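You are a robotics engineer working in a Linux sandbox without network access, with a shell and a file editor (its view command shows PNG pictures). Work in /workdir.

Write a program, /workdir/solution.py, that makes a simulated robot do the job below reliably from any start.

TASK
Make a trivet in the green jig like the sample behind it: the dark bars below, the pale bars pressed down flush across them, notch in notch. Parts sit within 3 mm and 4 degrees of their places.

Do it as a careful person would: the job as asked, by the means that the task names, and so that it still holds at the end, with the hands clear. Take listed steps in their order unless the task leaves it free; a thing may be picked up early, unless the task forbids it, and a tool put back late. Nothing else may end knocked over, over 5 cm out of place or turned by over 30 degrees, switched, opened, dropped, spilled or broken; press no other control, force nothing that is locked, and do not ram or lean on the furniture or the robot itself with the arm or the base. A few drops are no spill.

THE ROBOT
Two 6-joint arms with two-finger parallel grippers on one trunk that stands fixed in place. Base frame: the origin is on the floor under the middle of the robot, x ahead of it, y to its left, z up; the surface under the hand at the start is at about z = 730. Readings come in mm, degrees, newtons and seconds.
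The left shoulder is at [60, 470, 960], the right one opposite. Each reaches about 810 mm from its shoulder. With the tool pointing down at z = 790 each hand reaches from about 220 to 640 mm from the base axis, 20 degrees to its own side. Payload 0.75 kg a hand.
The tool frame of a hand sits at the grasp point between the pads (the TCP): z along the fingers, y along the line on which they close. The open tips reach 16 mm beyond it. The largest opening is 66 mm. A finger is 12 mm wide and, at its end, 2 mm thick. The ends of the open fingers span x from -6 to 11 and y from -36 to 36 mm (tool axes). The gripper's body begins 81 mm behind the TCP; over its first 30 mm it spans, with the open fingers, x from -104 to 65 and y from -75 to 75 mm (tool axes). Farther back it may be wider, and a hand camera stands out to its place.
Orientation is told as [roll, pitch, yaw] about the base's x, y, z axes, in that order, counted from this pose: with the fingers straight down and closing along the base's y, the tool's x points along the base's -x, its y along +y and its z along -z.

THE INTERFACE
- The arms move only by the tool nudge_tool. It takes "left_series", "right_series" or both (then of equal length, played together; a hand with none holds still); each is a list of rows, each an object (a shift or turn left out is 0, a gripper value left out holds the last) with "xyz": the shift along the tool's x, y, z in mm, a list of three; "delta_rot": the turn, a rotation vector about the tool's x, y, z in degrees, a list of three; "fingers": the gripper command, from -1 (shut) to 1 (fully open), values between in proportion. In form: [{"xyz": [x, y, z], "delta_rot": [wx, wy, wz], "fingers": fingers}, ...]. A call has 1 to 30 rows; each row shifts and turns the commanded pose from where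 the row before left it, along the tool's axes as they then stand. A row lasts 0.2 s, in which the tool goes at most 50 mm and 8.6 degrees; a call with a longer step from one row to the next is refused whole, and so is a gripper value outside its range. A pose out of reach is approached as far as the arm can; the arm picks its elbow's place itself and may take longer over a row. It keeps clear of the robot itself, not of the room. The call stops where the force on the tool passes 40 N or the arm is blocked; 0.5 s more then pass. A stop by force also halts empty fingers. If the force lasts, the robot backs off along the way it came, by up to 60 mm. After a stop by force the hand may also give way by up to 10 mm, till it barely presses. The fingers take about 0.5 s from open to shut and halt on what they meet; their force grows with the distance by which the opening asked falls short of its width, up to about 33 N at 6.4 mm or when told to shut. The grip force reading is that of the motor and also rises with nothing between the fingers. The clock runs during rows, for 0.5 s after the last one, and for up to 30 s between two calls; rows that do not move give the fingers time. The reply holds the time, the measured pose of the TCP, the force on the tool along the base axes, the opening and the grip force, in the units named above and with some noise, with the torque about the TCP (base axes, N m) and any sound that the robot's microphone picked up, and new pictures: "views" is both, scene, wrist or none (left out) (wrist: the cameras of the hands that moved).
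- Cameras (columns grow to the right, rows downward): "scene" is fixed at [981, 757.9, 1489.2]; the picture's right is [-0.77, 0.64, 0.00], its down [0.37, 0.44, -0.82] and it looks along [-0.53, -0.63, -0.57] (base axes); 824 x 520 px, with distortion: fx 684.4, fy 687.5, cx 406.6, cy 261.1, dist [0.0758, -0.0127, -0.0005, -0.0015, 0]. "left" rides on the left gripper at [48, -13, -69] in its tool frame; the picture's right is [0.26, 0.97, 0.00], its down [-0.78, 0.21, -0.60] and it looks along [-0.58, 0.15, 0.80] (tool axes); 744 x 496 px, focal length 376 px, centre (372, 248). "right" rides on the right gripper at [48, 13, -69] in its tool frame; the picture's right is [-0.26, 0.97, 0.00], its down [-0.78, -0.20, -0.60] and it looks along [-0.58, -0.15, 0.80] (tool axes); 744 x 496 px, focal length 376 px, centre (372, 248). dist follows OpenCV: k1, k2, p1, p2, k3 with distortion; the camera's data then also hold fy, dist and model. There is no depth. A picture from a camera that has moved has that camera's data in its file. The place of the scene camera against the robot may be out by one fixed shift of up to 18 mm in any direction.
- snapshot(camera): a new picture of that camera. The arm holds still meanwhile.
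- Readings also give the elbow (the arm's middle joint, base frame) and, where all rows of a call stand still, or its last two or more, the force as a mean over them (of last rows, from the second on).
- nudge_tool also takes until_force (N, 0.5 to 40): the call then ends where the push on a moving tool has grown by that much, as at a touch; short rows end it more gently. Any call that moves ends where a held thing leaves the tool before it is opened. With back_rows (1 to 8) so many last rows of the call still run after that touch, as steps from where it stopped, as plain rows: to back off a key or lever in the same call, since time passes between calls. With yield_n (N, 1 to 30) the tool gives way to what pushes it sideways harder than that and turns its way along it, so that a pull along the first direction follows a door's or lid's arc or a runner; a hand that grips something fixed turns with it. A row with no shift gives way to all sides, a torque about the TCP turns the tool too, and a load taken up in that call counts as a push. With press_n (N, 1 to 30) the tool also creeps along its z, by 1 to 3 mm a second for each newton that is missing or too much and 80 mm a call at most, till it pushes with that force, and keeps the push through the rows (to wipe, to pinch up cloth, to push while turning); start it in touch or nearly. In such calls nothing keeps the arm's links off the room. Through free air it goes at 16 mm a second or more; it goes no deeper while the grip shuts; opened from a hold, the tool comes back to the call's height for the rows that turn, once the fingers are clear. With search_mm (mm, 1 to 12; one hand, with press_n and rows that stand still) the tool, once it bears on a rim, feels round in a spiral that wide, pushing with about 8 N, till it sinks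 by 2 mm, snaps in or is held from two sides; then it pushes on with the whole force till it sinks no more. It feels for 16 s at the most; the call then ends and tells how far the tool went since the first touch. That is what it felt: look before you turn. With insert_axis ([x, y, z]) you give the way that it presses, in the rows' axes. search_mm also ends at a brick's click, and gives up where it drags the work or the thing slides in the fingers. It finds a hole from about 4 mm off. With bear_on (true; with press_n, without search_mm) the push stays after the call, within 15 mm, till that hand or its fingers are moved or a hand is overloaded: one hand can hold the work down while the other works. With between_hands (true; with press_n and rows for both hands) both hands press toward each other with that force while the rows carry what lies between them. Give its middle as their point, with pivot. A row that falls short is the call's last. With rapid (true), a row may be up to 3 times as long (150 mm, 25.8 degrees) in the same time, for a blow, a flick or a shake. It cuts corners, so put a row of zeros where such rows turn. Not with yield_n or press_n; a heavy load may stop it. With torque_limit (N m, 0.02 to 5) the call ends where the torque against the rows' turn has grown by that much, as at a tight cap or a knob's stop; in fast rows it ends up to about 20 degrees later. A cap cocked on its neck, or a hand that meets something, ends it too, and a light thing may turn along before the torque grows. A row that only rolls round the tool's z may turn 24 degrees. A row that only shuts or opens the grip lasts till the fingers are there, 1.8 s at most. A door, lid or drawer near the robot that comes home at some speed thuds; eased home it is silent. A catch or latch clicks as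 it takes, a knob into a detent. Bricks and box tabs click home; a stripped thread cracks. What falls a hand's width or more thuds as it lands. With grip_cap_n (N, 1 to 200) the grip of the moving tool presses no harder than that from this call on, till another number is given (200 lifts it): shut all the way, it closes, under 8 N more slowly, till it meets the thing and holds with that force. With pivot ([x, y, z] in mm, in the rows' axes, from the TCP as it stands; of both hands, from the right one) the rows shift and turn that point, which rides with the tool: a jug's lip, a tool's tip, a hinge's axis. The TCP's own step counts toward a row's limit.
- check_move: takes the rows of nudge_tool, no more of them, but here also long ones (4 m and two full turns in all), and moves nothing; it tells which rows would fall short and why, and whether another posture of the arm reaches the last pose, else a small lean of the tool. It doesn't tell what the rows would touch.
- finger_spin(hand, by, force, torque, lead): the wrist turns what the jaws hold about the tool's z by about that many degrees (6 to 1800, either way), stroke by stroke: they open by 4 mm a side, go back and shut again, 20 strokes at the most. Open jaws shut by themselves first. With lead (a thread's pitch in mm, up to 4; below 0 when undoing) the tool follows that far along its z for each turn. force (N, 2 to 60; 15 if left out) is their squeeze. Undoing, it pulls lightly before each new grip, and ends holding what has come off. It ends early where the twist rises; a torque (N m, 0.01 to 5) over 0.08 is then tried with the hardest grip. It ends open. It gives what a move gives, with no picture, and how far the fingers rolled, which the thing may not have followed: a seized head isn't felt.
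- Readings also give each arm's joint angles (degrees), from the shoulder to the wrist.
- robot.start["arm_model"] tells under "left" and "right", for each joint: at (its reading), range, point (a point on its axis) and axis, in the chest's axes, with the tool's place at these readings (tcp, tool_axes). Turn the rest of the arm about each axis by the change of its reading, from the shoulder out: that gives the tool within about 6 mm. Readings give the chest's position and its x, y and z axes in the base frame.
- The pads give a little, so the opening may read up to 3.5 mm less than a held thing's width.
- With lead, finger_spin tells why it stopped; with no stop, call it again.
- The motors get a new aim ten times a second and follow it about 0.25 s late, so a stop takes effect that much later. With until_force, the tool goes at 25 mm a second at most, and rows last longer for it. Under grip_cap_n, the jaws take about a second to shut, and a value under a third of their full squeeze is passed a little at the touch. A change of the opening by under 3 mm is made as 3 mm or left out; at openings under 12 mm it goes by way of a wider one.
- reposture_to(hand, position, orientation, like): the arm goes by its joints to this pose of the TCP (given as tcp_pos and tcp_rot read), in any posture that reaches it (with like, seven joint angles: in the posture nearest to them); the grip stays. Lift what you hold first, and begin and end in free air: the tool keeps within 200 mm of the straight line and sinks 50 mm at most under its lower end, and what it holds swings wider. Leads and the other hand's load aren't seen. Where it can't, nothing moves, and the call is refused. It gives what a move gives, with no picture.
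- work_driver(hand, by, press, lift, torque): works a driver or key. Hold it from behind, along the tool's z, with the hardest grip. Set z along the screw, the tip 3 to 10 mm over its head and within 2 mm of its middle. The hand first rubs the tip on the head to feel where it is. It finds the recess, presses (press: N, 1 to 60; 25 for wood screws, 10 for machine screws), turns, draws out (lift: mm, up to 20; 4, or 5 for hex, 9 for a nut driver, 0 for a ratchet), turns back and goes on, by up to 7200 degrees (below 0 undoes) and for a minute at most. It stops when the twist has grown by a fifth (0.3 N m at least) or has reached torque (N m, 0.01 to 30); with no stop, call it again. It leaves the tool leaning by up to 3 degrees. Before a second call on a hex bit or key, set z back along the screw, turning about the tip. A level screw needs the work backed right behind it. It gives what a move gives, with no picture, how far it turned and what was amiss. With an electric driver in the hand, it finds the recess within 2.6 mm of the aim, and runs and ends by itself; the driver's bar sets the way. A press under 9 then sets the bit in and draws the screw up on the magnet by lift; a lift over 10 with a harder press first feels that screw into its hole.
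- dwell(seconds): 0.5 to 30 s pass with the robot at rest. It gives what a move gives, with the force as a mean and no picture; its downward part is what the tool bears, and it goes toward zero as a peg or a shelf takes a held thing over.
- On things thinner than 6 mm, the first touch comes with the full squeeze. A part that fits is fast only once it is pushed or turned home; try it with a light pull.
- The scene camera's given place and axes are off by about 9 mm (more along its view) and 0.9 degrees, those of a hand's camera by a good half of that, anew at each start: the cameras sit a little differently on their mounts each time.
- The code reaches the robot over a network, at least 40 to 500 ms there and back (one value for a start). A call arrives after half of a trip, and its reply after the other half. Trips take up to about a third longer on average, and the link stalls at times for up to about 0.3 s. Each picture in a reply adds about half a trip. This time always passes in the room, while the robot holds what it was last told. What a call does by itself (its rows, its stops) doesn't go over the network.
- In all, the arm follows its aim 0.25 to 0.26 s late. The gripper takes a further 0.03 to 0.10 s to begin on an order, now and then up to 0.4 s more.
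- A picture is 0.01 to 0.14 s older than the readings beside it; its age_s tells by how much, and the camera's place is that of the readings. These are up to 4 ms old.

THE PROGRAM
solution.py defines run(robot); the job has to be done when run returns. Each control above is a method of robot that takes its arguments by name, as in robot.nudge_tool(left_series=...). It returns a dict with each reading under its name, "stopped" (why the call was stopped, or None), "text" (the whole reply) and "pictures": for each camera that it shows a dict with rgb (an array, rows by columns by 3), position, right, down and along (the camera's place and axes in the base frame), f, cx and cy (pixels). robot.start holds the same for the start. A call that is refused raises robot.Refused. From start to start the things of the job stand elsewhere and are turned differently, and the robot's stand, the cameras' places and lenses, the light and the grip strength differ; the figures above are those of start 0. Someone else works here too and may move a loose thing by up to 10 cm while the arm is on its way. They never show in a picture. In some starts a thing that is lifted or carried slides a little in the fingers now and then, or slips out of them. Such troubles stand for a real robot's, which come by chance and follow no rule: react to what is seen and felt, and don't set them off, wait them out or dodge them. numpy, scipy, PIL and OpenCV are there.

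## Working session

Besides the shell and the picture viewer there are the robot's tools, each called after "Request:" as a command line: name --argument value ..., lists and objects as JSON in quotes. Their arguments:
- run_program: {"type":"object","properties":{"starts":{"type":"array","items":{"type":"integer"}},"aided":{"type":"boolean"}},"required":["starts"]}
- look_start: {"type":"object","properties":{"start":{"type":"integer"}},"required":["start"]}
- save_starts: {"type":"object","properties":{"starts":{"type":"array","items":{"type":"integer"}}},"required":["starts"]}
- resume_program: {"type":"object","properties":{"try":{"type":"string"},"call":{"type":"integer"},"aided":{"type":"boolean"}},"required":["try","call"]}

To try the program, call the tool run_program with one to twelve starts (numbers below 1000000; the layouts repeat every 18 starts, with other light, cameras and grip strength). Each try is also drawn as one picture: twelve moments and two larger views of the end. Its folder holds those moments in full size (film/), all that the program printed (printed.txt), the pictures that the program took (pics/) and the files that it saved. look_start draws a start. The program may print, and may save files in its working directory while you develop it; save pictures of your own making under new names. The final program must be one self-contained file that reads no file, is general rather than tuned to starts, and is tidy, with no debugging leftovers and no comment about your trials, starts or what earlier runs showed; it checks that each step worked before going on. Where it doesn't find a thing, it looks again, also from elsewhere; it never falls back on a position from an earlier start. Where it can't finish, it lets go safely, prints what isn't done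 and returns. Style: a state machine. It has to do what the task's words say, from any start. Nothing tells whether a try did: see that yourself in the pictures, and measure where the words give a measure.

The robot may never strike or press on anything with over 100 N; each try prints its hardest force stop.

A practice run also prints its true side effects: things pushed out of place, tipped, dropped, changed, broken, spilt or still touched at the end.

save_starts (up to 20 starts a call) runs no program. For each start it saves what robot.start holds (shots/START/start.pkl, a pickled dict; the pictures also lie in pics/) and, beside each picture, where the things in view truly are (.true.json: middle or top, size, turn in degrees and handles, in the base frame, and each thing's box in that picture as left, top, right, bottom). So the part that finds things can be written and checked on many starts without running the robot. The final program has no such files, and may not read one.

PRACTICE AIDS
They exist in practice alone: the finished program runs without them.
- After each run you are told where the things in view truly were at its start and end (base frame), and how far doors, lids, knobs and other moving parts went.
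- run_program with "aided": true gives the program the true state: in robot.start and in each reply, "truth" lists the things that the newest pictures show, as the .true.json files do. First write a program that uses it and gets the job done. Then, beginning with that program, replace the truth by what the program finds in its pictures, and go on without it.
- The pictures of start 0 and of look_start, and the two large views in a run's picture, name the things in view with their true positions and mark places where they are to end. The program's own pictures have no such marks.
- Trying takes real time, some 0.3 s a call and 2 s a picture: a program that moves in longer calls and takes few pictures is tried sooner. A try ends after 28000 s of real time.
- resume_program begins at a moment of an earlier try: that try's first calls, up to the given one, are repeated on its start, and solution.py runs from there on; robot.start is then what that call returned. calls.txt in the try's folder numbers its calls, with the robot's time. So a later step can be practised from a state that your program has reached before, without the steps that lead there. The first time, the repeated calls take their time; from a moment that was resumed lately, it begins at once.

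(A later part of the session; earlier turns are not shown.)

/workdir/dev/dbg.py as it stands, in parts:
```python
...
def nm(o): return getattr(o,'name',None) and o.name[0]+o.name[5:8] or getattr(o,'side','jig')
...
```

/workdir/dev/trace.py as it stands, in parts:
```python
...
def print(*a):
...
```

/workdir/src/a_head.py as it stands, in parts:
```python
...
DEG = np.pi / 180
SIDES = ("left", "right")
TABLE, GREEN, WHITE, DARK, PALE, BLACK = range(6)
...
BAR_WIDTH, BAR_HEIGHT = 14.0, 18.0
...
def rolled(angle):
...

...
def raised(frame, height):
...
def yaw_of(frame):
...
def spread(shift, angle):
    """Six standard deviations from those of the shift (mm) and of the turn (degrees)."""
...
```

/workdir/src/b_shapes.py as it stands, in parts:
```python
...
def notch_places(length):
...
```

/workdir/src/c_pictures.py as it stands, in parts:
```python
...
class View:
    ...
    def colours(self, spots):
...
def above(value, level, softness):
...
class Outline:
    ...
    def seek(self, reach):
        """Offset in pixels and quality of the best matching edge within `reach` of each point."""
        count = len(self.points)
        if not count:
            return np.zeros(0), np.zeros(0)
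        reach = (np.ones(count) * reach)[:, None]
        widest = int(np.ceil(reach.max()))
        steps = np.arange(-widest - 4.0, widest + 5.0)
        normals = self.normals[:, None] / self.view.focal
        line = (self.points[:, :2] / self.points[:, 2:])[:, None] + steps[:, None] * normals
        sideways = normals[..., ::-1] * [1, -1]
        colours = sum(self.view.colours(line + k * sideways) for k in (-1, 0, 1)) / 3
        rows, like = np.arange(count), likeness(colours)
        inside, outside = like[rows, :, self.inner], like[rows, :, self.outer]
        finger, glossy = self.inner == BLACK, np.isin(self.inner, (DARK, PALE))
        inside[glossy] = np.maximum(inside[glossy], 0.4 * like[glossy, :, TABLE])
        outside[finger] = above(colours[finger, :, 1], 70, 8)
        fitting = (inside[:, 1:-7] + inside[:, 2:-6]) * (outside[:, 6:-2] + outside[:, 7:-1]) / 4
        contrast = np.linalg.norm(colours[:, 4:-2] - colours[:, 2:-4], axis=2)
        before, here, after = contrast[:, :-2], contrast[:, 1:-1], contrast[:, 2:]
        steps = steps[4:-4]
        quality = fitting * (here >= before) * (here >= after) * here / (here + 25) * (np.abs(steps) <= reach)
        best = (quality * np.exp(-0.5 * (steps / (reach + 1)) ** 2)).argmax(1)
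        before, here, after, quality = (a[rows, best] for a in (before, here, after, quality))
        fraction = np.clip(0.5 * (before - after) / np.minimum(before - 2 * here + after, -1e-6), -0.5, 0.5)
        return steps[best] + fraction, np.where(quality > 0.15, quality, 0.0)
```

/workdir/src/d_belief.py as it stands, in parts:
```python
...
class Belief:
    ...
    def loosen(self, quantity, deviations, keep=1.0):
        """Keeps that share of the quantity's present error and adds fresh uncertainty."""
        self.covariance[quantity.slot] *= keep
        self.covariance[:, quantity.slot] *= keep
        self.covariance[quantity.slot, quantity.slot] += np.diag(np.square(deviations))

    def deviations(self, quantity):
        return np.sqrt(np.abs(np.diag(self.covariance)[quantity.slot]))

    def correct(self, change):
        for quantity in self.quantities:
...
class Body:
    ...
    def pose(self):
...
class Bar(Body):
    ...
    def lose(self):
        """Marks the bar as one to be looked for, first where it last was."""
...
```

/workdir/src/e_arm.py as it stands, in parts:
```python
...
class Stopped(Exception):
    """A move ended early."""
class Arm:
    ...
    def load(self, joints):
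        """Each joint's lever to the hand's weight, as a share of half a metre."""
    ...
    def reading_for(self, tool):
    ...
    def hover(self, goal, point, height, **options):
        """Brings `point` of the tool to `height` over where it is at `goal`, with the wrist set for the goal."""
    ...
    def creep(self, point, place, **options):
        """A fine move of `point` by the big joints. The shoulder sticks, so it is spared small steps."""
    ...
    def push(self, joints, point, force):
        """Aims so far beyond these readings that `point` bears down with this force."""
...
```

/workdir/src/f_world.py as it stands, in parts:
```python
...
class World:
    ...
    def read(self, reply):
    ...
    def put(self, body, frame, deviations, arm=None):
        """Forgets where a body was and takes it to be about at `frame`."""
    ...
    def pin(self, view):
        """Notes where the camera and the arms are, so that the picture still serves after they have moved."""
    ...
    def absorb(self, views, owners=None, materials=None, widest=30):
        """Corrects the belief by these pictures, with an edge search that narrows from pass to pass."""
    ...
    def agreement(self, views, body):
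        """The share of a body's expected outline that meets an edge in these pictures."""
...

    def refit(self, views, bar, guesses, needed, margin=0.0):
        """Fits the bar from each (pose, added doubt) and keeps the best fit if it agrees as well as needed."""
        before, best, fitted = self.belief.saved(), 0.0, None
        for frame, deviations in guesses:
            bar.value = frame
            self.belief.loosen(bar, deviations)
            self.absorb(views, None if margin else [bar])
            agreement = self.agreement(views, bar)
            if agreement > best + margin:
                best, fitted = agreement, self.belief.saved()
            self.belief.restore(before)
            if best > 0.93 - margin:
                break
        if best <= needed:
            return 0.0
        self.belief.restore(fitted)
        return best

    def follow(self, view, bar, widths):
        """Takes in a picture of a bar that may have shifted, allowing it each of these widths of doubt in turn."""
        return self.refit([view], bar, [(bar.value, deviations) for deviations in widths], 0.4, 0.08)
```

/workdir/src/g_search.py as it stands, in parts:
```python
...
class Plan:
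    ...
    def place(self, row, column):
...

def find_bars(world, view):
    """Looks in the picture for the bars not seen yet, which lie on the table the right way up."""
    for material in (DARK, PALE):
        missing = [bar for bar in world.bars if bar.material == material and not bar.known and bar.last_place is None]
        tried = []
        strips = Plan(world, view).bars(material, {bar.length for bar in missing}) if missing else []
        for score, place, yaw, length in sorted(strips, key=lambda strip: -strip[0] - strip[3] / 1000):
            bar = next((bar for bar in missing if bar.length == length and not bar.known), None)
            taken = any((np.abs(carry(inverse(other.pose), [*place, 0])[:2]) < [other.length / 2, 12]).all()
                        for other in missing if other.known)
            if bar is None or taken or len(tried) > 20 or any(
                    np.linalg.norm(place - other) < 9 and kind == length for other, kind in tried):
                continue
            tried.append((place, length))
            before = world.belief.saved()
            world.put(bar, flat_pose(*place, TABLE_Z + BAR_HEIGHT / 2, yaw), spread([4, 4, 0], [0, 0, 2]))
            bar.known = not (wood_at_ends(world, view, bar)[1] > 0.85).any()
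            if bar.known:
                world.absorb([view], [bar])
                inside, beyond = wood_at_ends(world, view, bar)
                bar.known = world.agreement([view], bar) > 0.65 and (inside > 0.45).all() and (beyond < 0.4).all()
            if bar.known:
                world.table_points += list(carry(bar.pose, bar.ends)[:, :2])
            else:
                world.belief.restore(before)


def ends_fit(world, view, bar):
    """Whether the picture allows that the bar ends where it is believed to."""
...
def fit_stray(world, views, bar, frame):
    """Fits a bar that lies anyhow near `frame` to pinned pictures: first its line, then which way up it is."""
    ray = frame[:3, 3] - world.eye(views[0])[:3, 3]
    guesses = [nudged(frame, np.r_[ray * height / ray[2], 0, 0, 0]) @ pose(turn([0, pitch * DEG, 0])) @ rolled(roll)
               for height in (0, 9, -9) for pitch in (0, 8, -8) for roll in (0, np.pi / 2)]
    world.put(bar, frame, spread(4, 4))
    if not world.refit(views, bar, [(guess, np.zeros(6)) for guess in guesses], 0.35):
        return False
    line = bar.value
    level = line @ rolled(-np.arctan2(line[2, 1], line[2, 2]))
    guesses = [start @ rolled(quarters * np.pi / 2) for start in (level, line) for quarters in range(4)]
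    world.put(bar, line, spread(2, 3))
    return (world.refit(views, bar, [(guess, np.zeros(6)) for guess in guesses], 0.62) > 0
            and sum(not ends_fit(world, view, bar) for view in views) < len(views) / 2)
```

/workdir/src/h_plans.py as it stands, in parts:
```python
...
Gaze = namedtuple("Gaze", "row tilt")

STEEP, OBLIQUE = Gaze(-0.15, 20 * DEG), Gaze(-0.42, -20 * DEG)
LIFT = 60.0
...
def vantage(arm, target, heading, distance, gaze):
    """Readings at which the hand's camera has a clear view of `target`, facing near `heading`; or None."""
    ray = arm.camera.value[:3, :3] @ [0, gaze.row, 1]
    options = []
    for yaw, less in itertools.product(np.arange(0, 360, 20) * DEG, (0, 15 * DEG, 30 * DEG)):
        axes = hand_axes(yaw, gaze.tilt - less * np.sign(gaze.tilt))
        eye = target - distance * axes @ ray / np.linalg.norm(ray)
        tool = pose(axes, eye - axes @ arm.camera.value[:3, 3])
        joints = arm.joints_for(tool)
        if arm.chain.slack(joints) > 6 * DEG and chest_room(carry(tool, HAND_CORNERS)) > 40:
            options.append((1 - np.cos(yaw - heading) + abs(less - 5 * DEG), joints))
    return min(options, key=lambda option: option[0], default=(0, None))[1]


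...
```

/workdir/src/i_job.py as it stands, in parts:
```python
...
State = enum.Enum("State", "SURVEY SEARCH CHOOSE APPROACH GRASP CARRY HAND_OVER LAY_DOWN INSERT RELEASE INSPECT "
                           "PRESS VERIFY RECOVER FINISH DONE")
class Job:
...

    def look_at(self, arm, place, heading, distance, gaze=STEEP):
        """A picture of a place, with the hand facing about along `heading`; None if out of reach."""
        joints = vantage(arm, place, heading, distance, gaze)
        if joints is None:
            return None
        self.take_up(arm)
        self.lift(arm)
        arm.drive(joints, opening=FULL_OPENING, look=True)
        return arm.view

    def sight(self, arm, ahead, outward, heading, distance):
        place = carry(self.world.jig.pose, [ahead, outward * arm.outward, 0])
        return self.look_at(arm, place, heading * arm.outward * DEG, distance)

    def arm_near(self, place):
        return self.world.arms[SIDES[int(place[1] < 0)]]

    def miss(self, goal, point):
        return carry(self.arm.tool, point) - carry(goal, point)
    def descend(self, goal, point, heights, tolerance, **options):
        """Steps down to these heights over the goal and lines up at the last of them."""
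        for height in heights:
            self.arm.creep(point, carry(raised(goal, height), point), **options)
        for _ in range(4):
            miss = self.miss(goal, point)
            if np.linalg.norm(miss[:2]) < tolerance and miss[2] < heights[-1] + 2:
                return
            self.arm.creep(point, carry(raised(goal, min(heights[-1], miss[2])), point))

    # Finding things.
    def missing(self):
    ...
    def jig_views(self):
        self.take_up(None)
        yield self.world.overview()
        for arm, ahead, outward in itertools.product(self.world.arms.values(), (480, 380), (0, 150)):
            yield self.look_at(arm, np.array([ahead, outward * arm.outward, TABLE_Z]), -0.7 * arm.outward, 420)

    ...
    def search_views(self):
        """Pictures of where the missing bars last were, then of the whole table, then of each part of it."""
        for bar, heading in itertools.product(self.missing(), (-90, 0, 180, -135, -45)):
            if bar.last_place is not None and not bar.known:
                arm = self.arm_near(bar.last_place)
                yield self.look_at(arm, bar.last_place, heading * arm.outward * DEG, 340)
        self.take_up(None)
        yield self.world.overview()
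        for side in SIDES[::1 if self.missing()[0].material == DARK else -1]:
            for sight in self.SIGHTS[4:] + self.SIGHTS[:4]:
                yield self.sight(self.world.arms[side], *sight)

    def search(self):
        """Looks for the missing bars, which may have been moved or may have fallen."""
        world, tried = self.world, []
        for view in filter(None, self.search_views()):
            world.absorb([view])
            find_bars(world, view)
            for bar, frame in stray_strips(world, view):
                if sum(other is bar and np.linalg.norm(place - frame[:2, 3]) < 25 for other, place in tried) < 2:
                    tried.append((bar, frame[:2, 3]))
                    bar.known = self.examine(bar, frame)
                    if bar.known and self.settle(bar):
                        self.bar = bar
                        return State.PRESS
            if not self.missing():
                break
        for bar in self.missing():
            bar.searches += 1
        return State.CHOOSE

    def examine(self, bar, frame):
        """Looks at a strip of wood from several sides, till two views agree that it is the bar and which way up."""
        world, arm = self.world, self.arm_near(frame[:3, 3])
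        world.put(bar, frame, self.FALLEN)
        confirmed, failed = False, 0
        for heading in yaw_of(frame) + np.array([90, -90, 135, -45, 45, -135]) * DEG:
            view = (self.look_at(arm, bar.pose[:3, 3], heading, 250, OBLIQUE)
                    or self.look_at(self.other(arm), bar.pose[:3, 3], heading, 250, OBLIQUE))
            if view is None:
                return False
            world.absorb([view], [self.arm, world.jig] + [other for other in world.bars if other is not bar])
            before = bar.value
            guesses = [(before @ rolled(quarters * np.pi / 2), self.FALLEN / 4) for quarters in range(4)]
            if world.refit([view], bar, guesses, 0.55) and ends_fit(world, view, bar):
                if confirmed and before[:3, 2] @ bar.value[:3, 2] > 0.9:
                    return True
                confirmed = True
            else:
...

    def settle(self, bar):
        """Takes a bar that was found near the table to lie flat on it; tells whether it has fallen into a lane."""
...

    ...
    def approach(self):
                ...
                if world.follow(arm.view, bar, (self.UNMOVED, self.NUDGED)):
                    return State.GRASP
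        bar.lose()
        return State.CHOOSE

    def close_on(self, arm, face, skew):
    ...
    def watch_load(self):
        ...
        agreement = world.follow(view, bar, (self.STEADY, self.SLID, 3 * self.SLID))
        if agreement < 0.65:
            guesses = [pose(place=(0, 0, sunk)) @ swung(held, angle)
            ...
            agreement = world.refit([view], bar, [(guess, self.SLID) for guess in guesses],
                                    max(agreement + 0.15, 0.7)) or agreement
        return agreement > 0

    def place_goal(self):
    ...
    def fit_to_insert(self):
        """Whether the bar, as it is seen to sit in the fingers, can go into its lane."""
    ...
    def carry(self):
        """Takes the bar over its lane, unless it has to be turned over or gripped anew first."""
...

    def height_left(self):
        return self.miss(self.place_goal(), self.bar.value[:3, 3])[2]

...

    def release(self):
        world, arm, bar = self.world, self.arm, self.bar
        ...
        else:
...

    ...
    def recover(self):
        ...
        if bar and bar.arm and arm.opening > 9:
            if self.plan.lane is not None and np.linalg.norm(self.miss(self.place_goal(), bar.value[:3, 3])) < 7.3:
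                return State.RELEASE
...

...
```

View /workdir/pics/m.png

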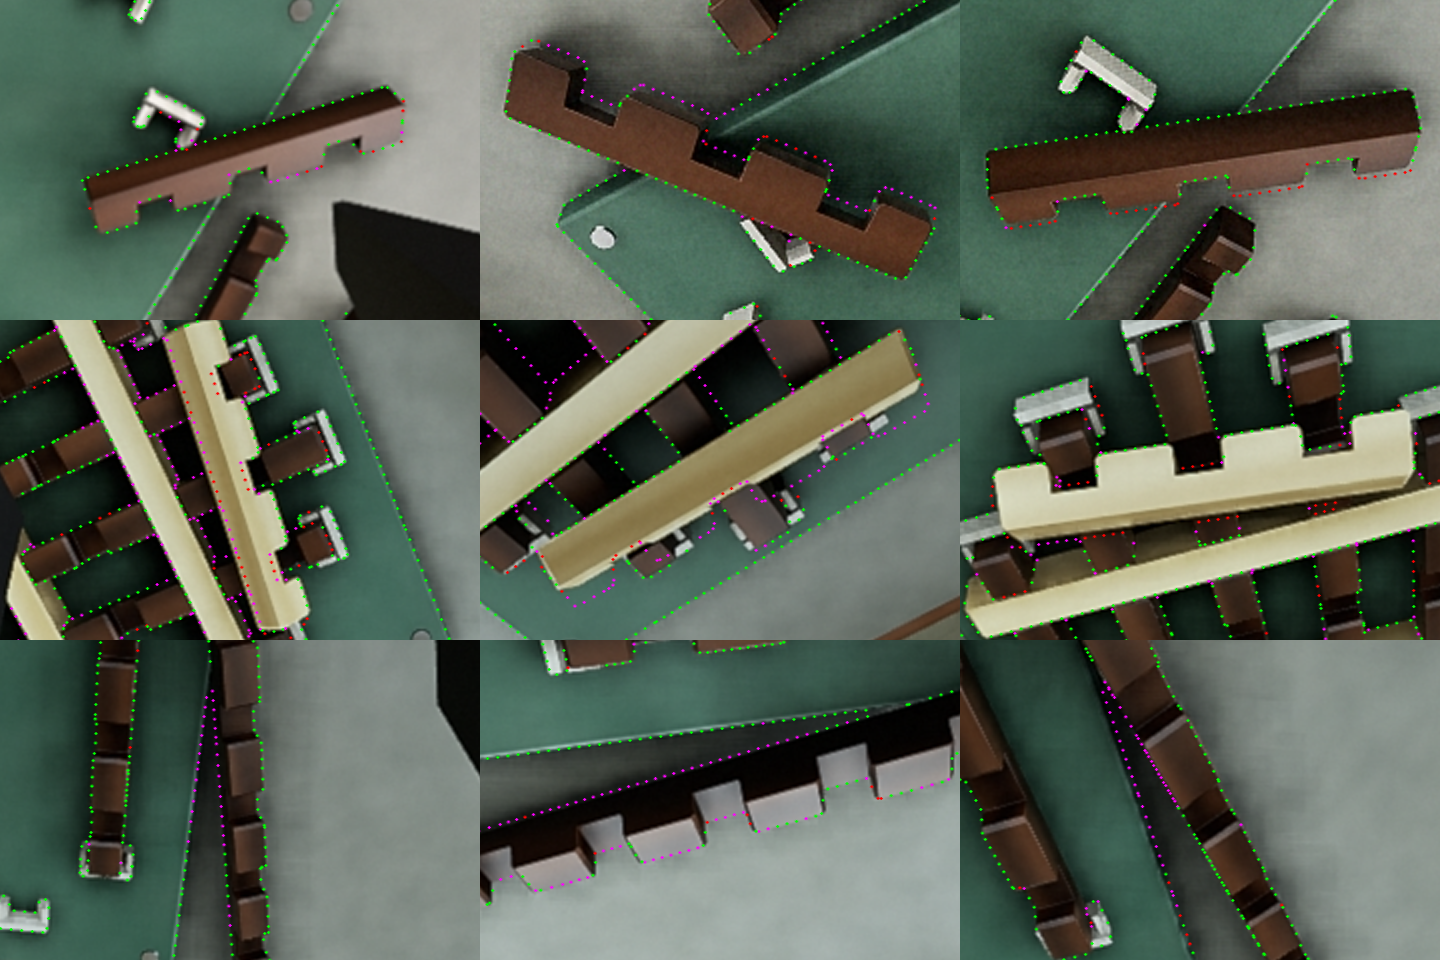

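```bash
cd /workdir; python3 - <<'E'
def sub(path, *pairs):
    s=open(path).read()
    for a,b in pairs:
        assert s.count(a)==1,(path,a,s.count(a))
        s=s.replace(a,b)
    open(path,'w').write(s)
sub('src/c_pictures.py',
('''        finger, glossy = self.inner == BLACK, np.isin(self.inner, (DARK, PALE))
        inside[glossy] = np.maximum(inside[glossy], 0.4 * like[glossy, :, TABLE])
''','''        finger, wood = self.inner == BLACK, np.isin(self.inner, (DARK, PALE))
        glare, shadow = 0.4 * like[..., TABLE], 0.7 * (1 - inside) * above(-colours[..., 1], -55, 8)
        inside[wood], outside[wood] = np.maximum(inside, glare)[wood], np.maximum(outside, shadow)[wood]
'''))
sub('src/d_belief.py',
('''        """Keeps that share of the quantity's present error and adds fresh uncertainty."""
''','''        """Keeps that share of the quantity's present error and adds doubt: per part, or as rows of directions."""
        rows = np.diag(deviations) if np.ndim(deviations) == 1 else deviations
'''),
("+= np.diag(np.square(deviations))","+= rows.T @ rows"),
('''    def deviations(self, quantity):
        return np.sqrt(np.abs(np.diag(self.covariance)[quantity.slot]))

''',''))
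sub('src/g_search.py',
('''    world.put(bar, frame, spread(4, 4))
    if not world.refit(views, bar, [(guess, np.zeros(6)) for guess in guesses], 0.35):
        return False
    line = bar.value
    level = line @ rolled(-np.arctan2(line[2, 1], line[2, 2]))
    guesses = [start @ rolled(quarters * np.pi / 2) for start in (level, line) for quarters in range(4)]
    world.put(bar, line, spread(2, 3))
    return (world.refit(views, bar, [(guess, np.zeros(6)) for guess in guesses], 0.62) > 0
''','''    rolling = np.r_[0, 0, 0, 12 * DEG * frame[:3, 0]][None]
    world.put(bar, frame, spread(4, 4))
    if not world.refit(views, bar, [(guess, rolling) for guess in guesses], 0.3):
        return False
    level = bar.value @ rolled(-np.arctan2(bar.value[2, 1], bar.value[2, 2]))
    world.put(bar, level, spread(2, 1.5))
    return (world.refit(views, bar, [(level @ rolled(roll * DEG), rolling) for roll in range(0, 360, 30)], 0.62) > 0
'''))
E
grep -n "deviations(" src/*.py; cat > dev/t9.py <<'E'
from lib import *
e=lambda T: Rotation.from_matrix(T[:3,:3]).as_euler('xyz',degrees=True).round()
for f in sys.argv[1:]:
    w,b,vs,fr=pickle.load(open(f,'rb')); old=b.pose.copy(); t=time.time(); ok=fit_stray(w,vs,b,fr); t=time.time()-t; best=b.value.copy(); sc=[]; pv=np.array([w.agreement([v],b) for v in vs])
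    for q in range(4):
        w.put(b,best@rolled(q*np.pi/2),np.vstack([np.diag(spread(2,1.5)),np.r_[0,0,0,12*DEG*best[:3,0]]])); w.absorb(vs,[b]); sc.append(round(w.agreement(vs,b),2))
    print(f[-12:-4],nm(b),'old',old[:3,3].round(),e(old),'new',ok,best[:3,3].round(),e(best),np.array(sc),pv,'%.0fs'%t,flush=True)
E
(dev/py dev/t9.py /tmp/ex_009_start19_* /tmp/ex_009_start23_* > /tmp/a.txt 2>&1 & dev/py dev/t9.py /tmp/ex_009_start27_* > /tmp/b.txt 2>&1; wait); cat /tmp/a.txt /tmp/b.txt
```

```text
tart19_0 d124 old [408.  16. 749.] [175.   9. 131.] new True [407.  16. 750.] [115.  10. 131.] [0.83 0.51 0.5  0.61] [0.84 0.69 0.96] 29s
tart19_1 d124 old [407.  16. 750.] [ 72.   9. 131.] new True [407.  16. 750.] [115.  10. 131.] [0.81 0.48 0.51 0.6 ] [0.8  0.69 0.97] 96s
tart19_2 d124 old [424.  -8. 739.] [  0.   0. 120.] new False [425.  -9. 739.] [  0.  -8. 129.] [0.26 0.37 0.37 0.29] [0.08 0.15 0.2 ] 13s
tart19_3 d124 old [ 252. -216.  739.] [ 0.  0. 90.] new False [ 249. -219.  736.] [ 0.  0. 90.] [0.42 0.34 0.3  0.33] [0.09 0.09 0.24] 24s
tart23_0 d124 old [370.  71. 737.] [179.   0. 102.] new True [369.  71. 739.] [178.  -0. 102.] [0.9  0.52 0.58 0.52] [0.87 0.89 0.93] 20s
tart23_1 d124 old [312.  36. 738.] [-2. -0. 74.] new True [311.  36. 738.] [-2. -0. 74.] [0.96 0.49 0.68 0.49] [0.94 0.91 0.97] 1s
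tart23_2 d218 old [496. -13. 737.] [-15.   2.  11.] new True [494.  -8. 746.] [-13.   3.  12.] [0.8  0.35 0.57 0.47] [0.83 0.72 0.88] 17s
tart23_3 d218 old [321.  22. 738.] [-2. -0. 74.] new True [320.  23. 738.] [-2. -0. 74.] [0.91 0.48 0.66 0.42] [0.91 0.81 0.99] 28s
tart23_4 p218 old [ 491. -158.  767.] [-90.   0. 102.] new True [ 492. -158.  767.] [-90.  -0. 102.] [0.95 0.49 0.61 0.56] [0.93 0.95 0.95] 16s
tart23_5 p190 old [ 509. -179.  768.] [ 0. -0. 65.] new True [ 509. -178.  769.] [ 0.  0. 65.] [0.97 0.42 0.65 0.38] [0.96 0.95 0.97] 0s
tart23_6 p124 old [ 394. -140.  765.] [116.  -3.  84.] new True [ 394. -140.  764.] [41. -3. 84.] [0.93 0.69 0.6  0.43] [0.94 0.88 0.9 ] 4s
tart23_7 p124 old [ 393. -139.  759.] [-2. -0. 86.] new True [ 393. -139.  760.] [-2. -0. 86.] [0.86 0.48 0.68 0.39] [0.97 0.68 0.95] 4s
tart27_0 d124 old [490. -38. 748.] [ 91.   0. 146.] new True [490. -39. 748.] [ 91.  -0. 147.] [0.89 0.47 0.58 0.76] [0.83 0.89 0.87] 28s
tart27_1 d124 old [ 472. -113.  748.] [ 92.   0. 146.] new True [ 472. -113.  748.] [ 90.  -0. 146.] [0.82 0.46 0.54 0.49] [0.75 0.81 0.87] 97s
tart27_2 d124 old [336. 124. 739.] [-1. -0. 46.] new True [336. 123. 739.] [-1.  0. 46.] [0.8  0.52 0.62 0.48] [0.87 0.56 0.97] 13s
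tart27_3 d218 old [301.  13. 738.] [-1. -0. 91.] new True [301.  13. 738.] [-1. -0. 91.] [0.99 0.48 0.71 0.48] [0.97 0.98 0.98] 1s
tart27_4 d218 old [364. -30. 748.] [-88.  -0.  41.] new True [364. -30. 749.] [-88.   0.  41.] [0.8  0.56 0.48 0.55] [0.76 0.75 0.93] 25s
tart27_5 p190 old [ 502. -375.  738.] [ -0.  -0. 175.] new True [ 502. -376.  739.] [ -1.  -0. 175.] [0.91 0.48 0.66 0.54] [0.86 0.92 0.9 ] 22s
tart27_6 p218 old [ 487. -226.  739.] [179.  -0.   6.] new True [ 487. -226.  739.] [179.  -0.   5.] [0.94 0.49 0.77 0.36] [0.98 0.94 0.82] 15s
tart27_7 p190 old [ 547. -223.  739.] [179.   0. 177.] new True [ 547. -223.  739.] [179.  -0. 177.] [0.89 0.47 0.7  0.41] [0.98 0.88 0.82] 25s
tart27_8 p190 old [ 517. -120.  769.] [ 1. -0. 79.] new True [ 517. -120.  769.] [ 0.  0. 79.] [0.95 0.4  0.69 0.45] [0.95 0.95 0.92] 1s
tart27_9 p124 old [ 327. -252.  738.] [-180.    0.  142.] new True [ 326. -253.  738.] [179.   0. 142.] [0.91 0.52 0.61 0.52] [0.9  0.97 0.82] 15s
```

```bash
cd /workdir; python3 - <<'E'
def sub(path, *pairs):
    s=open(path).read()
    for a,b in pairs:
        assert s.count(a)==1,(path,a,s.count(a))
        s=s.replace(a,b)
    open(path,'w').write(s)
sub('src/f_world.py',
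('''    def refit(self, views, bar, guesses, needed, margin=0.0):
        """Fits the bar from each (pose, added doubt) and keeps the best fit if it agrees as well as needed."""
''','''    def refit(self, views, bar, guesses, needed, enough, margin=0.0):
        """Fits the bar from each (pose, added doubt) till one agrees well enough; keeps the best, if good as needed.

        With a margin, a later guess has to be better by that much, and the other things in view are fitted too."""
'''),
("if best > 0.93 - margin:","if best > enough:"),
("for deviations in widths], 0.4, 0.08)","for deviations in widths], 0.45, 0.85, 0.08)"))
sub('src/g_search.py',
("for guess in guesses], 0.3):","for guess in guesses], 0.3, 0.7):"),
('''    return (world.refit(views, bar, [(level @ rolled(roll * DEG), rolling) for roll in range(0, 360, 30)], 0.62) > 0
            and sum(not ends_fit(world, view, bar) for view in views) < len(views) / 2)
''','''    guesses = [(level @ rolled(roll * DEG), rolling) for roll in range(0, 360, 30)]
    agreement = world.refit(views, bar, guesses, 0.3, 0.92)
    return agreement * (sum(ends_fit(world, view, bar) for view in views) > len(views) / 2)
'''),
('''        return False
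    level =''','''        return 0.0
    level ='''),
('''"""Fits a bar that lies anyhow near `frame` to pinned pictures: first its line, then which way up it is."""''',
'''"""Fits a bar that lies anyhow near `frame` to pinned pictures, first its line, then its roll; tells how well."""'''))
sub('src/h_plans.py',
('''Gaze(-0.42, -20 * DEG)''','''Gaze(-0.36, -15 * DEG)'''),
('''    """Readings at which the hand's camera has a clear view of `target`, facing near `heading`; or None."""''',
'''    """(cost, readings) for a clear view of `target` by the hand's camera, facing as near `heading` as it can."""'''),
("    return min(options, key=lambda option: option[0], default=(0, None))[1]","    return min(options, key=lambda option: option[0], default=(np.inf, None))"))
s=open('src/i_job.py').read()
a=s.index('    def examine('); b=s.index('    def settle(')
s=s[:a]+'''    def examine(self, bar, frame, first):
        """Looks at a strip of wood from more sides, to learn whether it is the bar and which way up it lies."""
        world, views = self.world, [first]
        for heading in yaw_of(frame) + np.array([90, -90, 130, -50]) * DEG:
            world.put(bar, frame, np.zeros(6))
            view = self.look_at(world.arms.values(), frame[:3, 3], heading, 280, OBLIQUE)
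            if view is None:
                break
            world.absorb([view], [self.arm, world.jig] + [other for other in world.bars if other is not bar])
            world.pin(view)
            views.append(view)
            if len(views) > 2:
                agreement = fit_stray(world, views, bar, frame)
                if agreement > 0.9 - 0.05 * len(views) or agreement < 0.45:
                    return agreement > 0.45
        return False

'''+s[b:]
open('src/i_job.py','w').write(s)
sub('src/i_job.py',
('''    def look_at(self, arm, place, heading, distance, gaze=STEEP):
        """A picture of a place, with the hand facing about along `heading`; None if out of reach."""
        joints = vantage(arm, place, heading, distance, gaze)
        if joints is None:
''','''    def look_at(self, arms, place, heading, distance, gaze=STEEP):
        """A picture of a place by one of these hands, facing about along `heading`; None if out of reach."""
        _, joints, arm = min(((*vantage(arm, place, heading, distance, gaze), arm) for arm in arms),
                             key=lambda option: option[0] + 0.25 * (option[2] is not self.arm))
        if joints is None:
'''),
("return self.look_at(arm, place, heading * arm.outward * DEG, distance)","return self.look_at([arm], place, heading * arm.outward * DEG, distance)"),
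('''    def arm_near(self, place):
        return self.world.arms[SIDES[int(place[1] < 0)]]

''',''),
("yield self.look_at(arm, np.array([ahead","yield self.look_at([arm], np.array([ahead"),
('''        for bar, heading in itertools.product(self.missing(), (-90, 0, 180, -135, -45)):
            if bar.last_place is not None and not bar.known:
                arm = self.arm_near(bar.last_place)
                yield self.look_at(arm, bar.last_place, heading * arm.outward * DEG, 340)
''','''        for bar, heading in itertools.product(self.missing(), np.array([0, 180, 90, -90]) * DEG):
            if bar.last_place is not None and not bar.known:
                yield self.look_at(self.world.arms.values(), bar.last_place, heading, 360)
'''),
('''            find_bars(world, view)
            for bar, frame in stray_strips''','''            find_bars(world, view)
            world.pin(view)
            for bar, frame in stray_strips'''),
("self.examine(bar, frame)","self.examine(bar, frame, view)"),
("if agreement < 0.65:","if agreement < 0.7:"),
("max(agreement + 0.15, 0.7)) or agreement","max(agreement + 0.15, 0.7), 0.9) or agreement"))
E
awk '/^#228/{p=1} /^#269/{p=0} p' runs/009_start23/trace.txt | cut -c1-140 | sed -n 6,36p; cat runs/009_start2[37]/trace.txt | grep -E "fit v[0-9]+ (carry|insert|lay_down|hand_over|approach|inspect)" | awk '{k=$3; b=int($5*10); h[k" "b]++} END{for(x in h) print x,h[x]}' | sort | awk '{printf "%s:%s=%s  ",$1,$2,$3}'
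```

```text
     creep #232 [-0.9  0.4  6.6]
     creep #233 [0.3 0.4 0.4]
   fit v90 carry n=3 0.97 175/175 bar [-0.1  0.  -0.2] [ 0.  -0.2 -0.1] tool [-0.  -0.4 -0.2] op 13.0
   fit v91 insert n=3 0.89 160/174 bar [-0.   0.  -0.2] [-0.1  0.1  0. ] tool [ 0.   0.2 -0.3] op 13.0
     hover #237 along 0.7 across 1.1/1.2 h 44.2/51.2
   fit v92 insert n=3 0.88 157/174 bar [-0.   0.  -0.1] [-0.   0.1  0. ] tool [-0.3  0.2 -0.2] op 13.0
     hover #238 along -0.9 across 2.4/2.3 h 29.3/33.4
   fit v93 insert n=3 0.81 144/173 bar [-0. -0. -0.] [-0.  0.  0.] tool [-0.3  0.1 -0.1] op 13.0
     creep #239 along -1.5 across 1.1/0.9 h 25.2/28.8
     creep #240 along 1.2 across 0.2/-0.1 h 19.9/23.0
     creep #241 along -0.2 across 0.3/-0.4 h 18.8/21.4
     creep #242 along 0.0 across -0.6/-1.5 h 12.1/13.5
     creep #243 along 0.4 across -1.0/-2.0 h 8.6/8.8
     push #244 along 0.3 across -2.1/-2.2 h 7.6/8.2 F [-7.9 -5.2 16.4] 5
     push #245 along 0.2 across -1.8/-2.5 h 7.6/7.8 F [-8.7 -5.8 20.8] 10
   stopped in insert the bar did not go down
Setback in INSERT: the bar did not go down
   recover #246 -> CARRY
   fit v94 carry n=3 0.84 153/177 bar [-0.3 -0.  -1.2] [ 0.3 -2.1  0.1] tool [ 0.  -0.3 -0.1] op 13.0
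   fit v95 insert n=3 0.84 154/179 bar [ 0. -0. -0.] [0.2 0.2 0. ] tool [-0.  -0.3 -0.2] op 13.0
     hover #248 along 1.7 across -2.4/-2.5 h 42.1/48.5
   fit v96 insert n=3 0.82 150/178 bar [ 0. -0. -0.] [0.1 0.1 0. ] tool [ 0.1  0.1 -0. ] op 13.0
     hover #249 along 0.7 across 1.8/1.4 h 29.0/33.4
   fit v97 insert n=3 0.76 140/179 bar [ 0. -0. -0.] [0.  0.1 0. ] tool [-0.1 -0.2  0.1] op 13.0
     creep #250 along -0.6 across 2.5/1.8 h 24.8/27.8
     creep #251 along -0.6 across 0.4/-0.3 h 19.8/21.8
     creep #252 along 0.2 across 0.8/0.6 h 12.2/12.7
     creep #253 along -0.4 across 0.3/0.4 h 7.9/8.4
     push #254 along -1.0 across -0.6/-0.2 h 2.3/1.7 F [-0.7  0.4  4.7] 5
     push #255 along -1.1 across -0.6/-0.2 h 2.3/1.7 F [ 1.3  2.1 -1.9] 0
   fit v98 inspect n=2 0.76 205/263 bar [ 0.3 -0.1 -0.2] [-0.4  0.4  0.2] tool [-0.4  0.2 -0.6] op 65.9
approach:0=1  approach:4=3  approach:5=17  approach:6=11  approach:7=20  approach:8=6  approach:9=35  carry:0=1  carry:6=3  carry:7=3  carry:8=16  carry:9=22  hand_over:0=1  hand_over:5=2  hand_over:6=3  hand_over:7=9  hand_over:8=12  hand_over:9=7  insert:6=4  insert:7=5  insert:8=24  insert:9=30  inspect:4=1  inspect:5=3  inspect:6=5  inspect:7=4  inspect:8=6  inspect:9=13  lay_down:7=1  lay_down:8=2  lay_down:9=9  
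```

```bash
cd /workdir; python3 - <<'E'
def sub(path, *pairs):
    s=open(path).read()
    for a,b in pairs:
        assert s.count(a)==1,(path,a,s.count(a))
        s=s.replace(a,b)
    open(path,'w').write(s)
sub('src/f_world.py',("0.45, 0.85, 0.08)","0.4, 0.85, 0.08)"))
s=open('src/i_job.py').read()
a=s.index('    def height_left('); b=s.index('    def release(')
s=s[:a]+'''    def heights_left(self):
        """How far above its place the held bar still is at each of its outer notches."""
        goal, bar = self.place_goal(), self.bar
        return np.array([self.miss(goal, carry(bar.value, [along, 0, 0]))[2]
                         for along in notch_places(bar.length)[[0, -1]]])

    def engaged(self):
        """Whether the held bar is so far in that lifting it might pull the trivet apart."""
        beside = np.linalg.norm(self.miss(self.place_goal(), self.bar.value[:3, 3])[:2])
        return beside < 5 and self.heights_left().min() < 6.5 and self.heights_left().mean() < 8

    def insert(self):
        """Lines the bar up by eye just above its lane, lowers it past the rim and pushes it in."""
        arm, bar, rim = self.arm, self.bar, self.rim(self.bar)
        for height in (28, 15, None):
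            if not self.fit_to_insert():
                raise Stopped("the bar has moved in the fingers")
            if height:
                arm.hover(raised(self.place_goal(), rim / 2), bar.value[:3, 3], rim / 2 + height, look=True)
        goal, middle = self.place_goal(), bar.value[:3, 3]
        self.descend(goal, middle, [rim + 9, rim + 3.5], 1.0)
        arm.creep(middle, carry(raised(goal, rim - 5), middle), learn=False)
        if self.heights_left().mean() > rim - 2.5:
            arm.push(arm.reading_for(raised(goal, rim - 3)), middle, 4)
        if self.heights_left().mean() > rim - 2:
            raise Stopped("the bar rests on the rim")
        if self.heights_left().mean() > BAR_HEIGHT / 2:
            self.line_up(goal, middle, 13, 1.0, tries=2)
            arm.creep(middle, carry(raised(goal, 6), middle), learn=False)
        for force in (5, 10):
            if 2 < self.heights_left().mean() < 12:
                arm.push(arm.reading_for(goal), middle, force)
        if not self.engaged():
            raise Stopped("the bar did not go down")
        return State.RELEASE

'''+s[b:]
open('src/i_job.py','w').write(s)
sub('src/i_job.py',
('''        for _ in range(4):
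            miss = self.miss(goal, point)
            if np.linalg.norm(miss[:2]) < tolerance and miss[2] < heights[-1] + 2:
                return
            self.arm.creep(point, carry(raised(goal, min(heights[-1], miss[2])), point))
''','''        self.line_up(goal, point, heights[-1], tolerance)

    def line_up(self, goal, point, height, tolerance, tries=4):
        for _ in range(tries):
            miss = self.miss(goal, point)
            if np.linalg.norm(miss[:2]) < tolerance and miss[2] < height + 2:
                return
            self.arm.creep(point, carry(raised(goal, min(height, miss[2])), point))
'''),
("            if self.plan.lane is not None and np.linalg.norm(self.miss(self.place_goal(), bar.value[:3, 3])) < 7.3:","            if self.plan.lane is not None and self.engaged():"),
('''                    return State.GRASP
        bar.lose()
''','''                    return State.GRASP
        bar.failed_grips.append((arm.side, self.plan.grip))
        bar.lose()
'''))
E
dev/mk; cat > dev/sum.py <<'E'
import sys,glob,re
for d in sorted(glob.glob(f'/workdir/runs/{sys.argv[1]}_*'),key=lambda d:int(d.split('start')[1])):
    try: L=open(d+'/trace.txt').read().split('\n')
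    except Exception: print(d,'no trace'); continue
    ev=[]; cur=''
    for l in L:
        if l.startswith('#'):
            m=re.match(r'#(\d+) t=\d+ (\w)\w+ (\w)\w+ (\d+)',l); cur=f'#{m[1]}{m[2].upper()}{m[3]}{m[4]}'
        elif 'Setback' in l: ev.append(cur+':'+re.sub(r'stopped in row \d+ \(\w+ hand\): ','',l[11:]).replace('the ','')[:44])
        elif 'examined' in l: ev.append('ex'+l.split()[1][0])
        elif 'hand_over #' in l: ev.append('HO')
        elif 'ends do not' in l: ev.append('ends')
        elif 'lay_down #' in l: ev.append('lay')
        elif 'n=47' in l: ev.append(cur+':pivot'+l.split()[4])
        elif 'force 24' in l: ev.append(cur+':p24 h'+l.split()[-1])
        elif 'verify v' in l and not l.endswith('FINISH'): ev.append('REPRESS'+l[l.rindex('['):])
    print(d.split('start')[1],sum(l.startswith('#') for l in L),'|',' '.join(ev))
E
```

```text
(no output)
```

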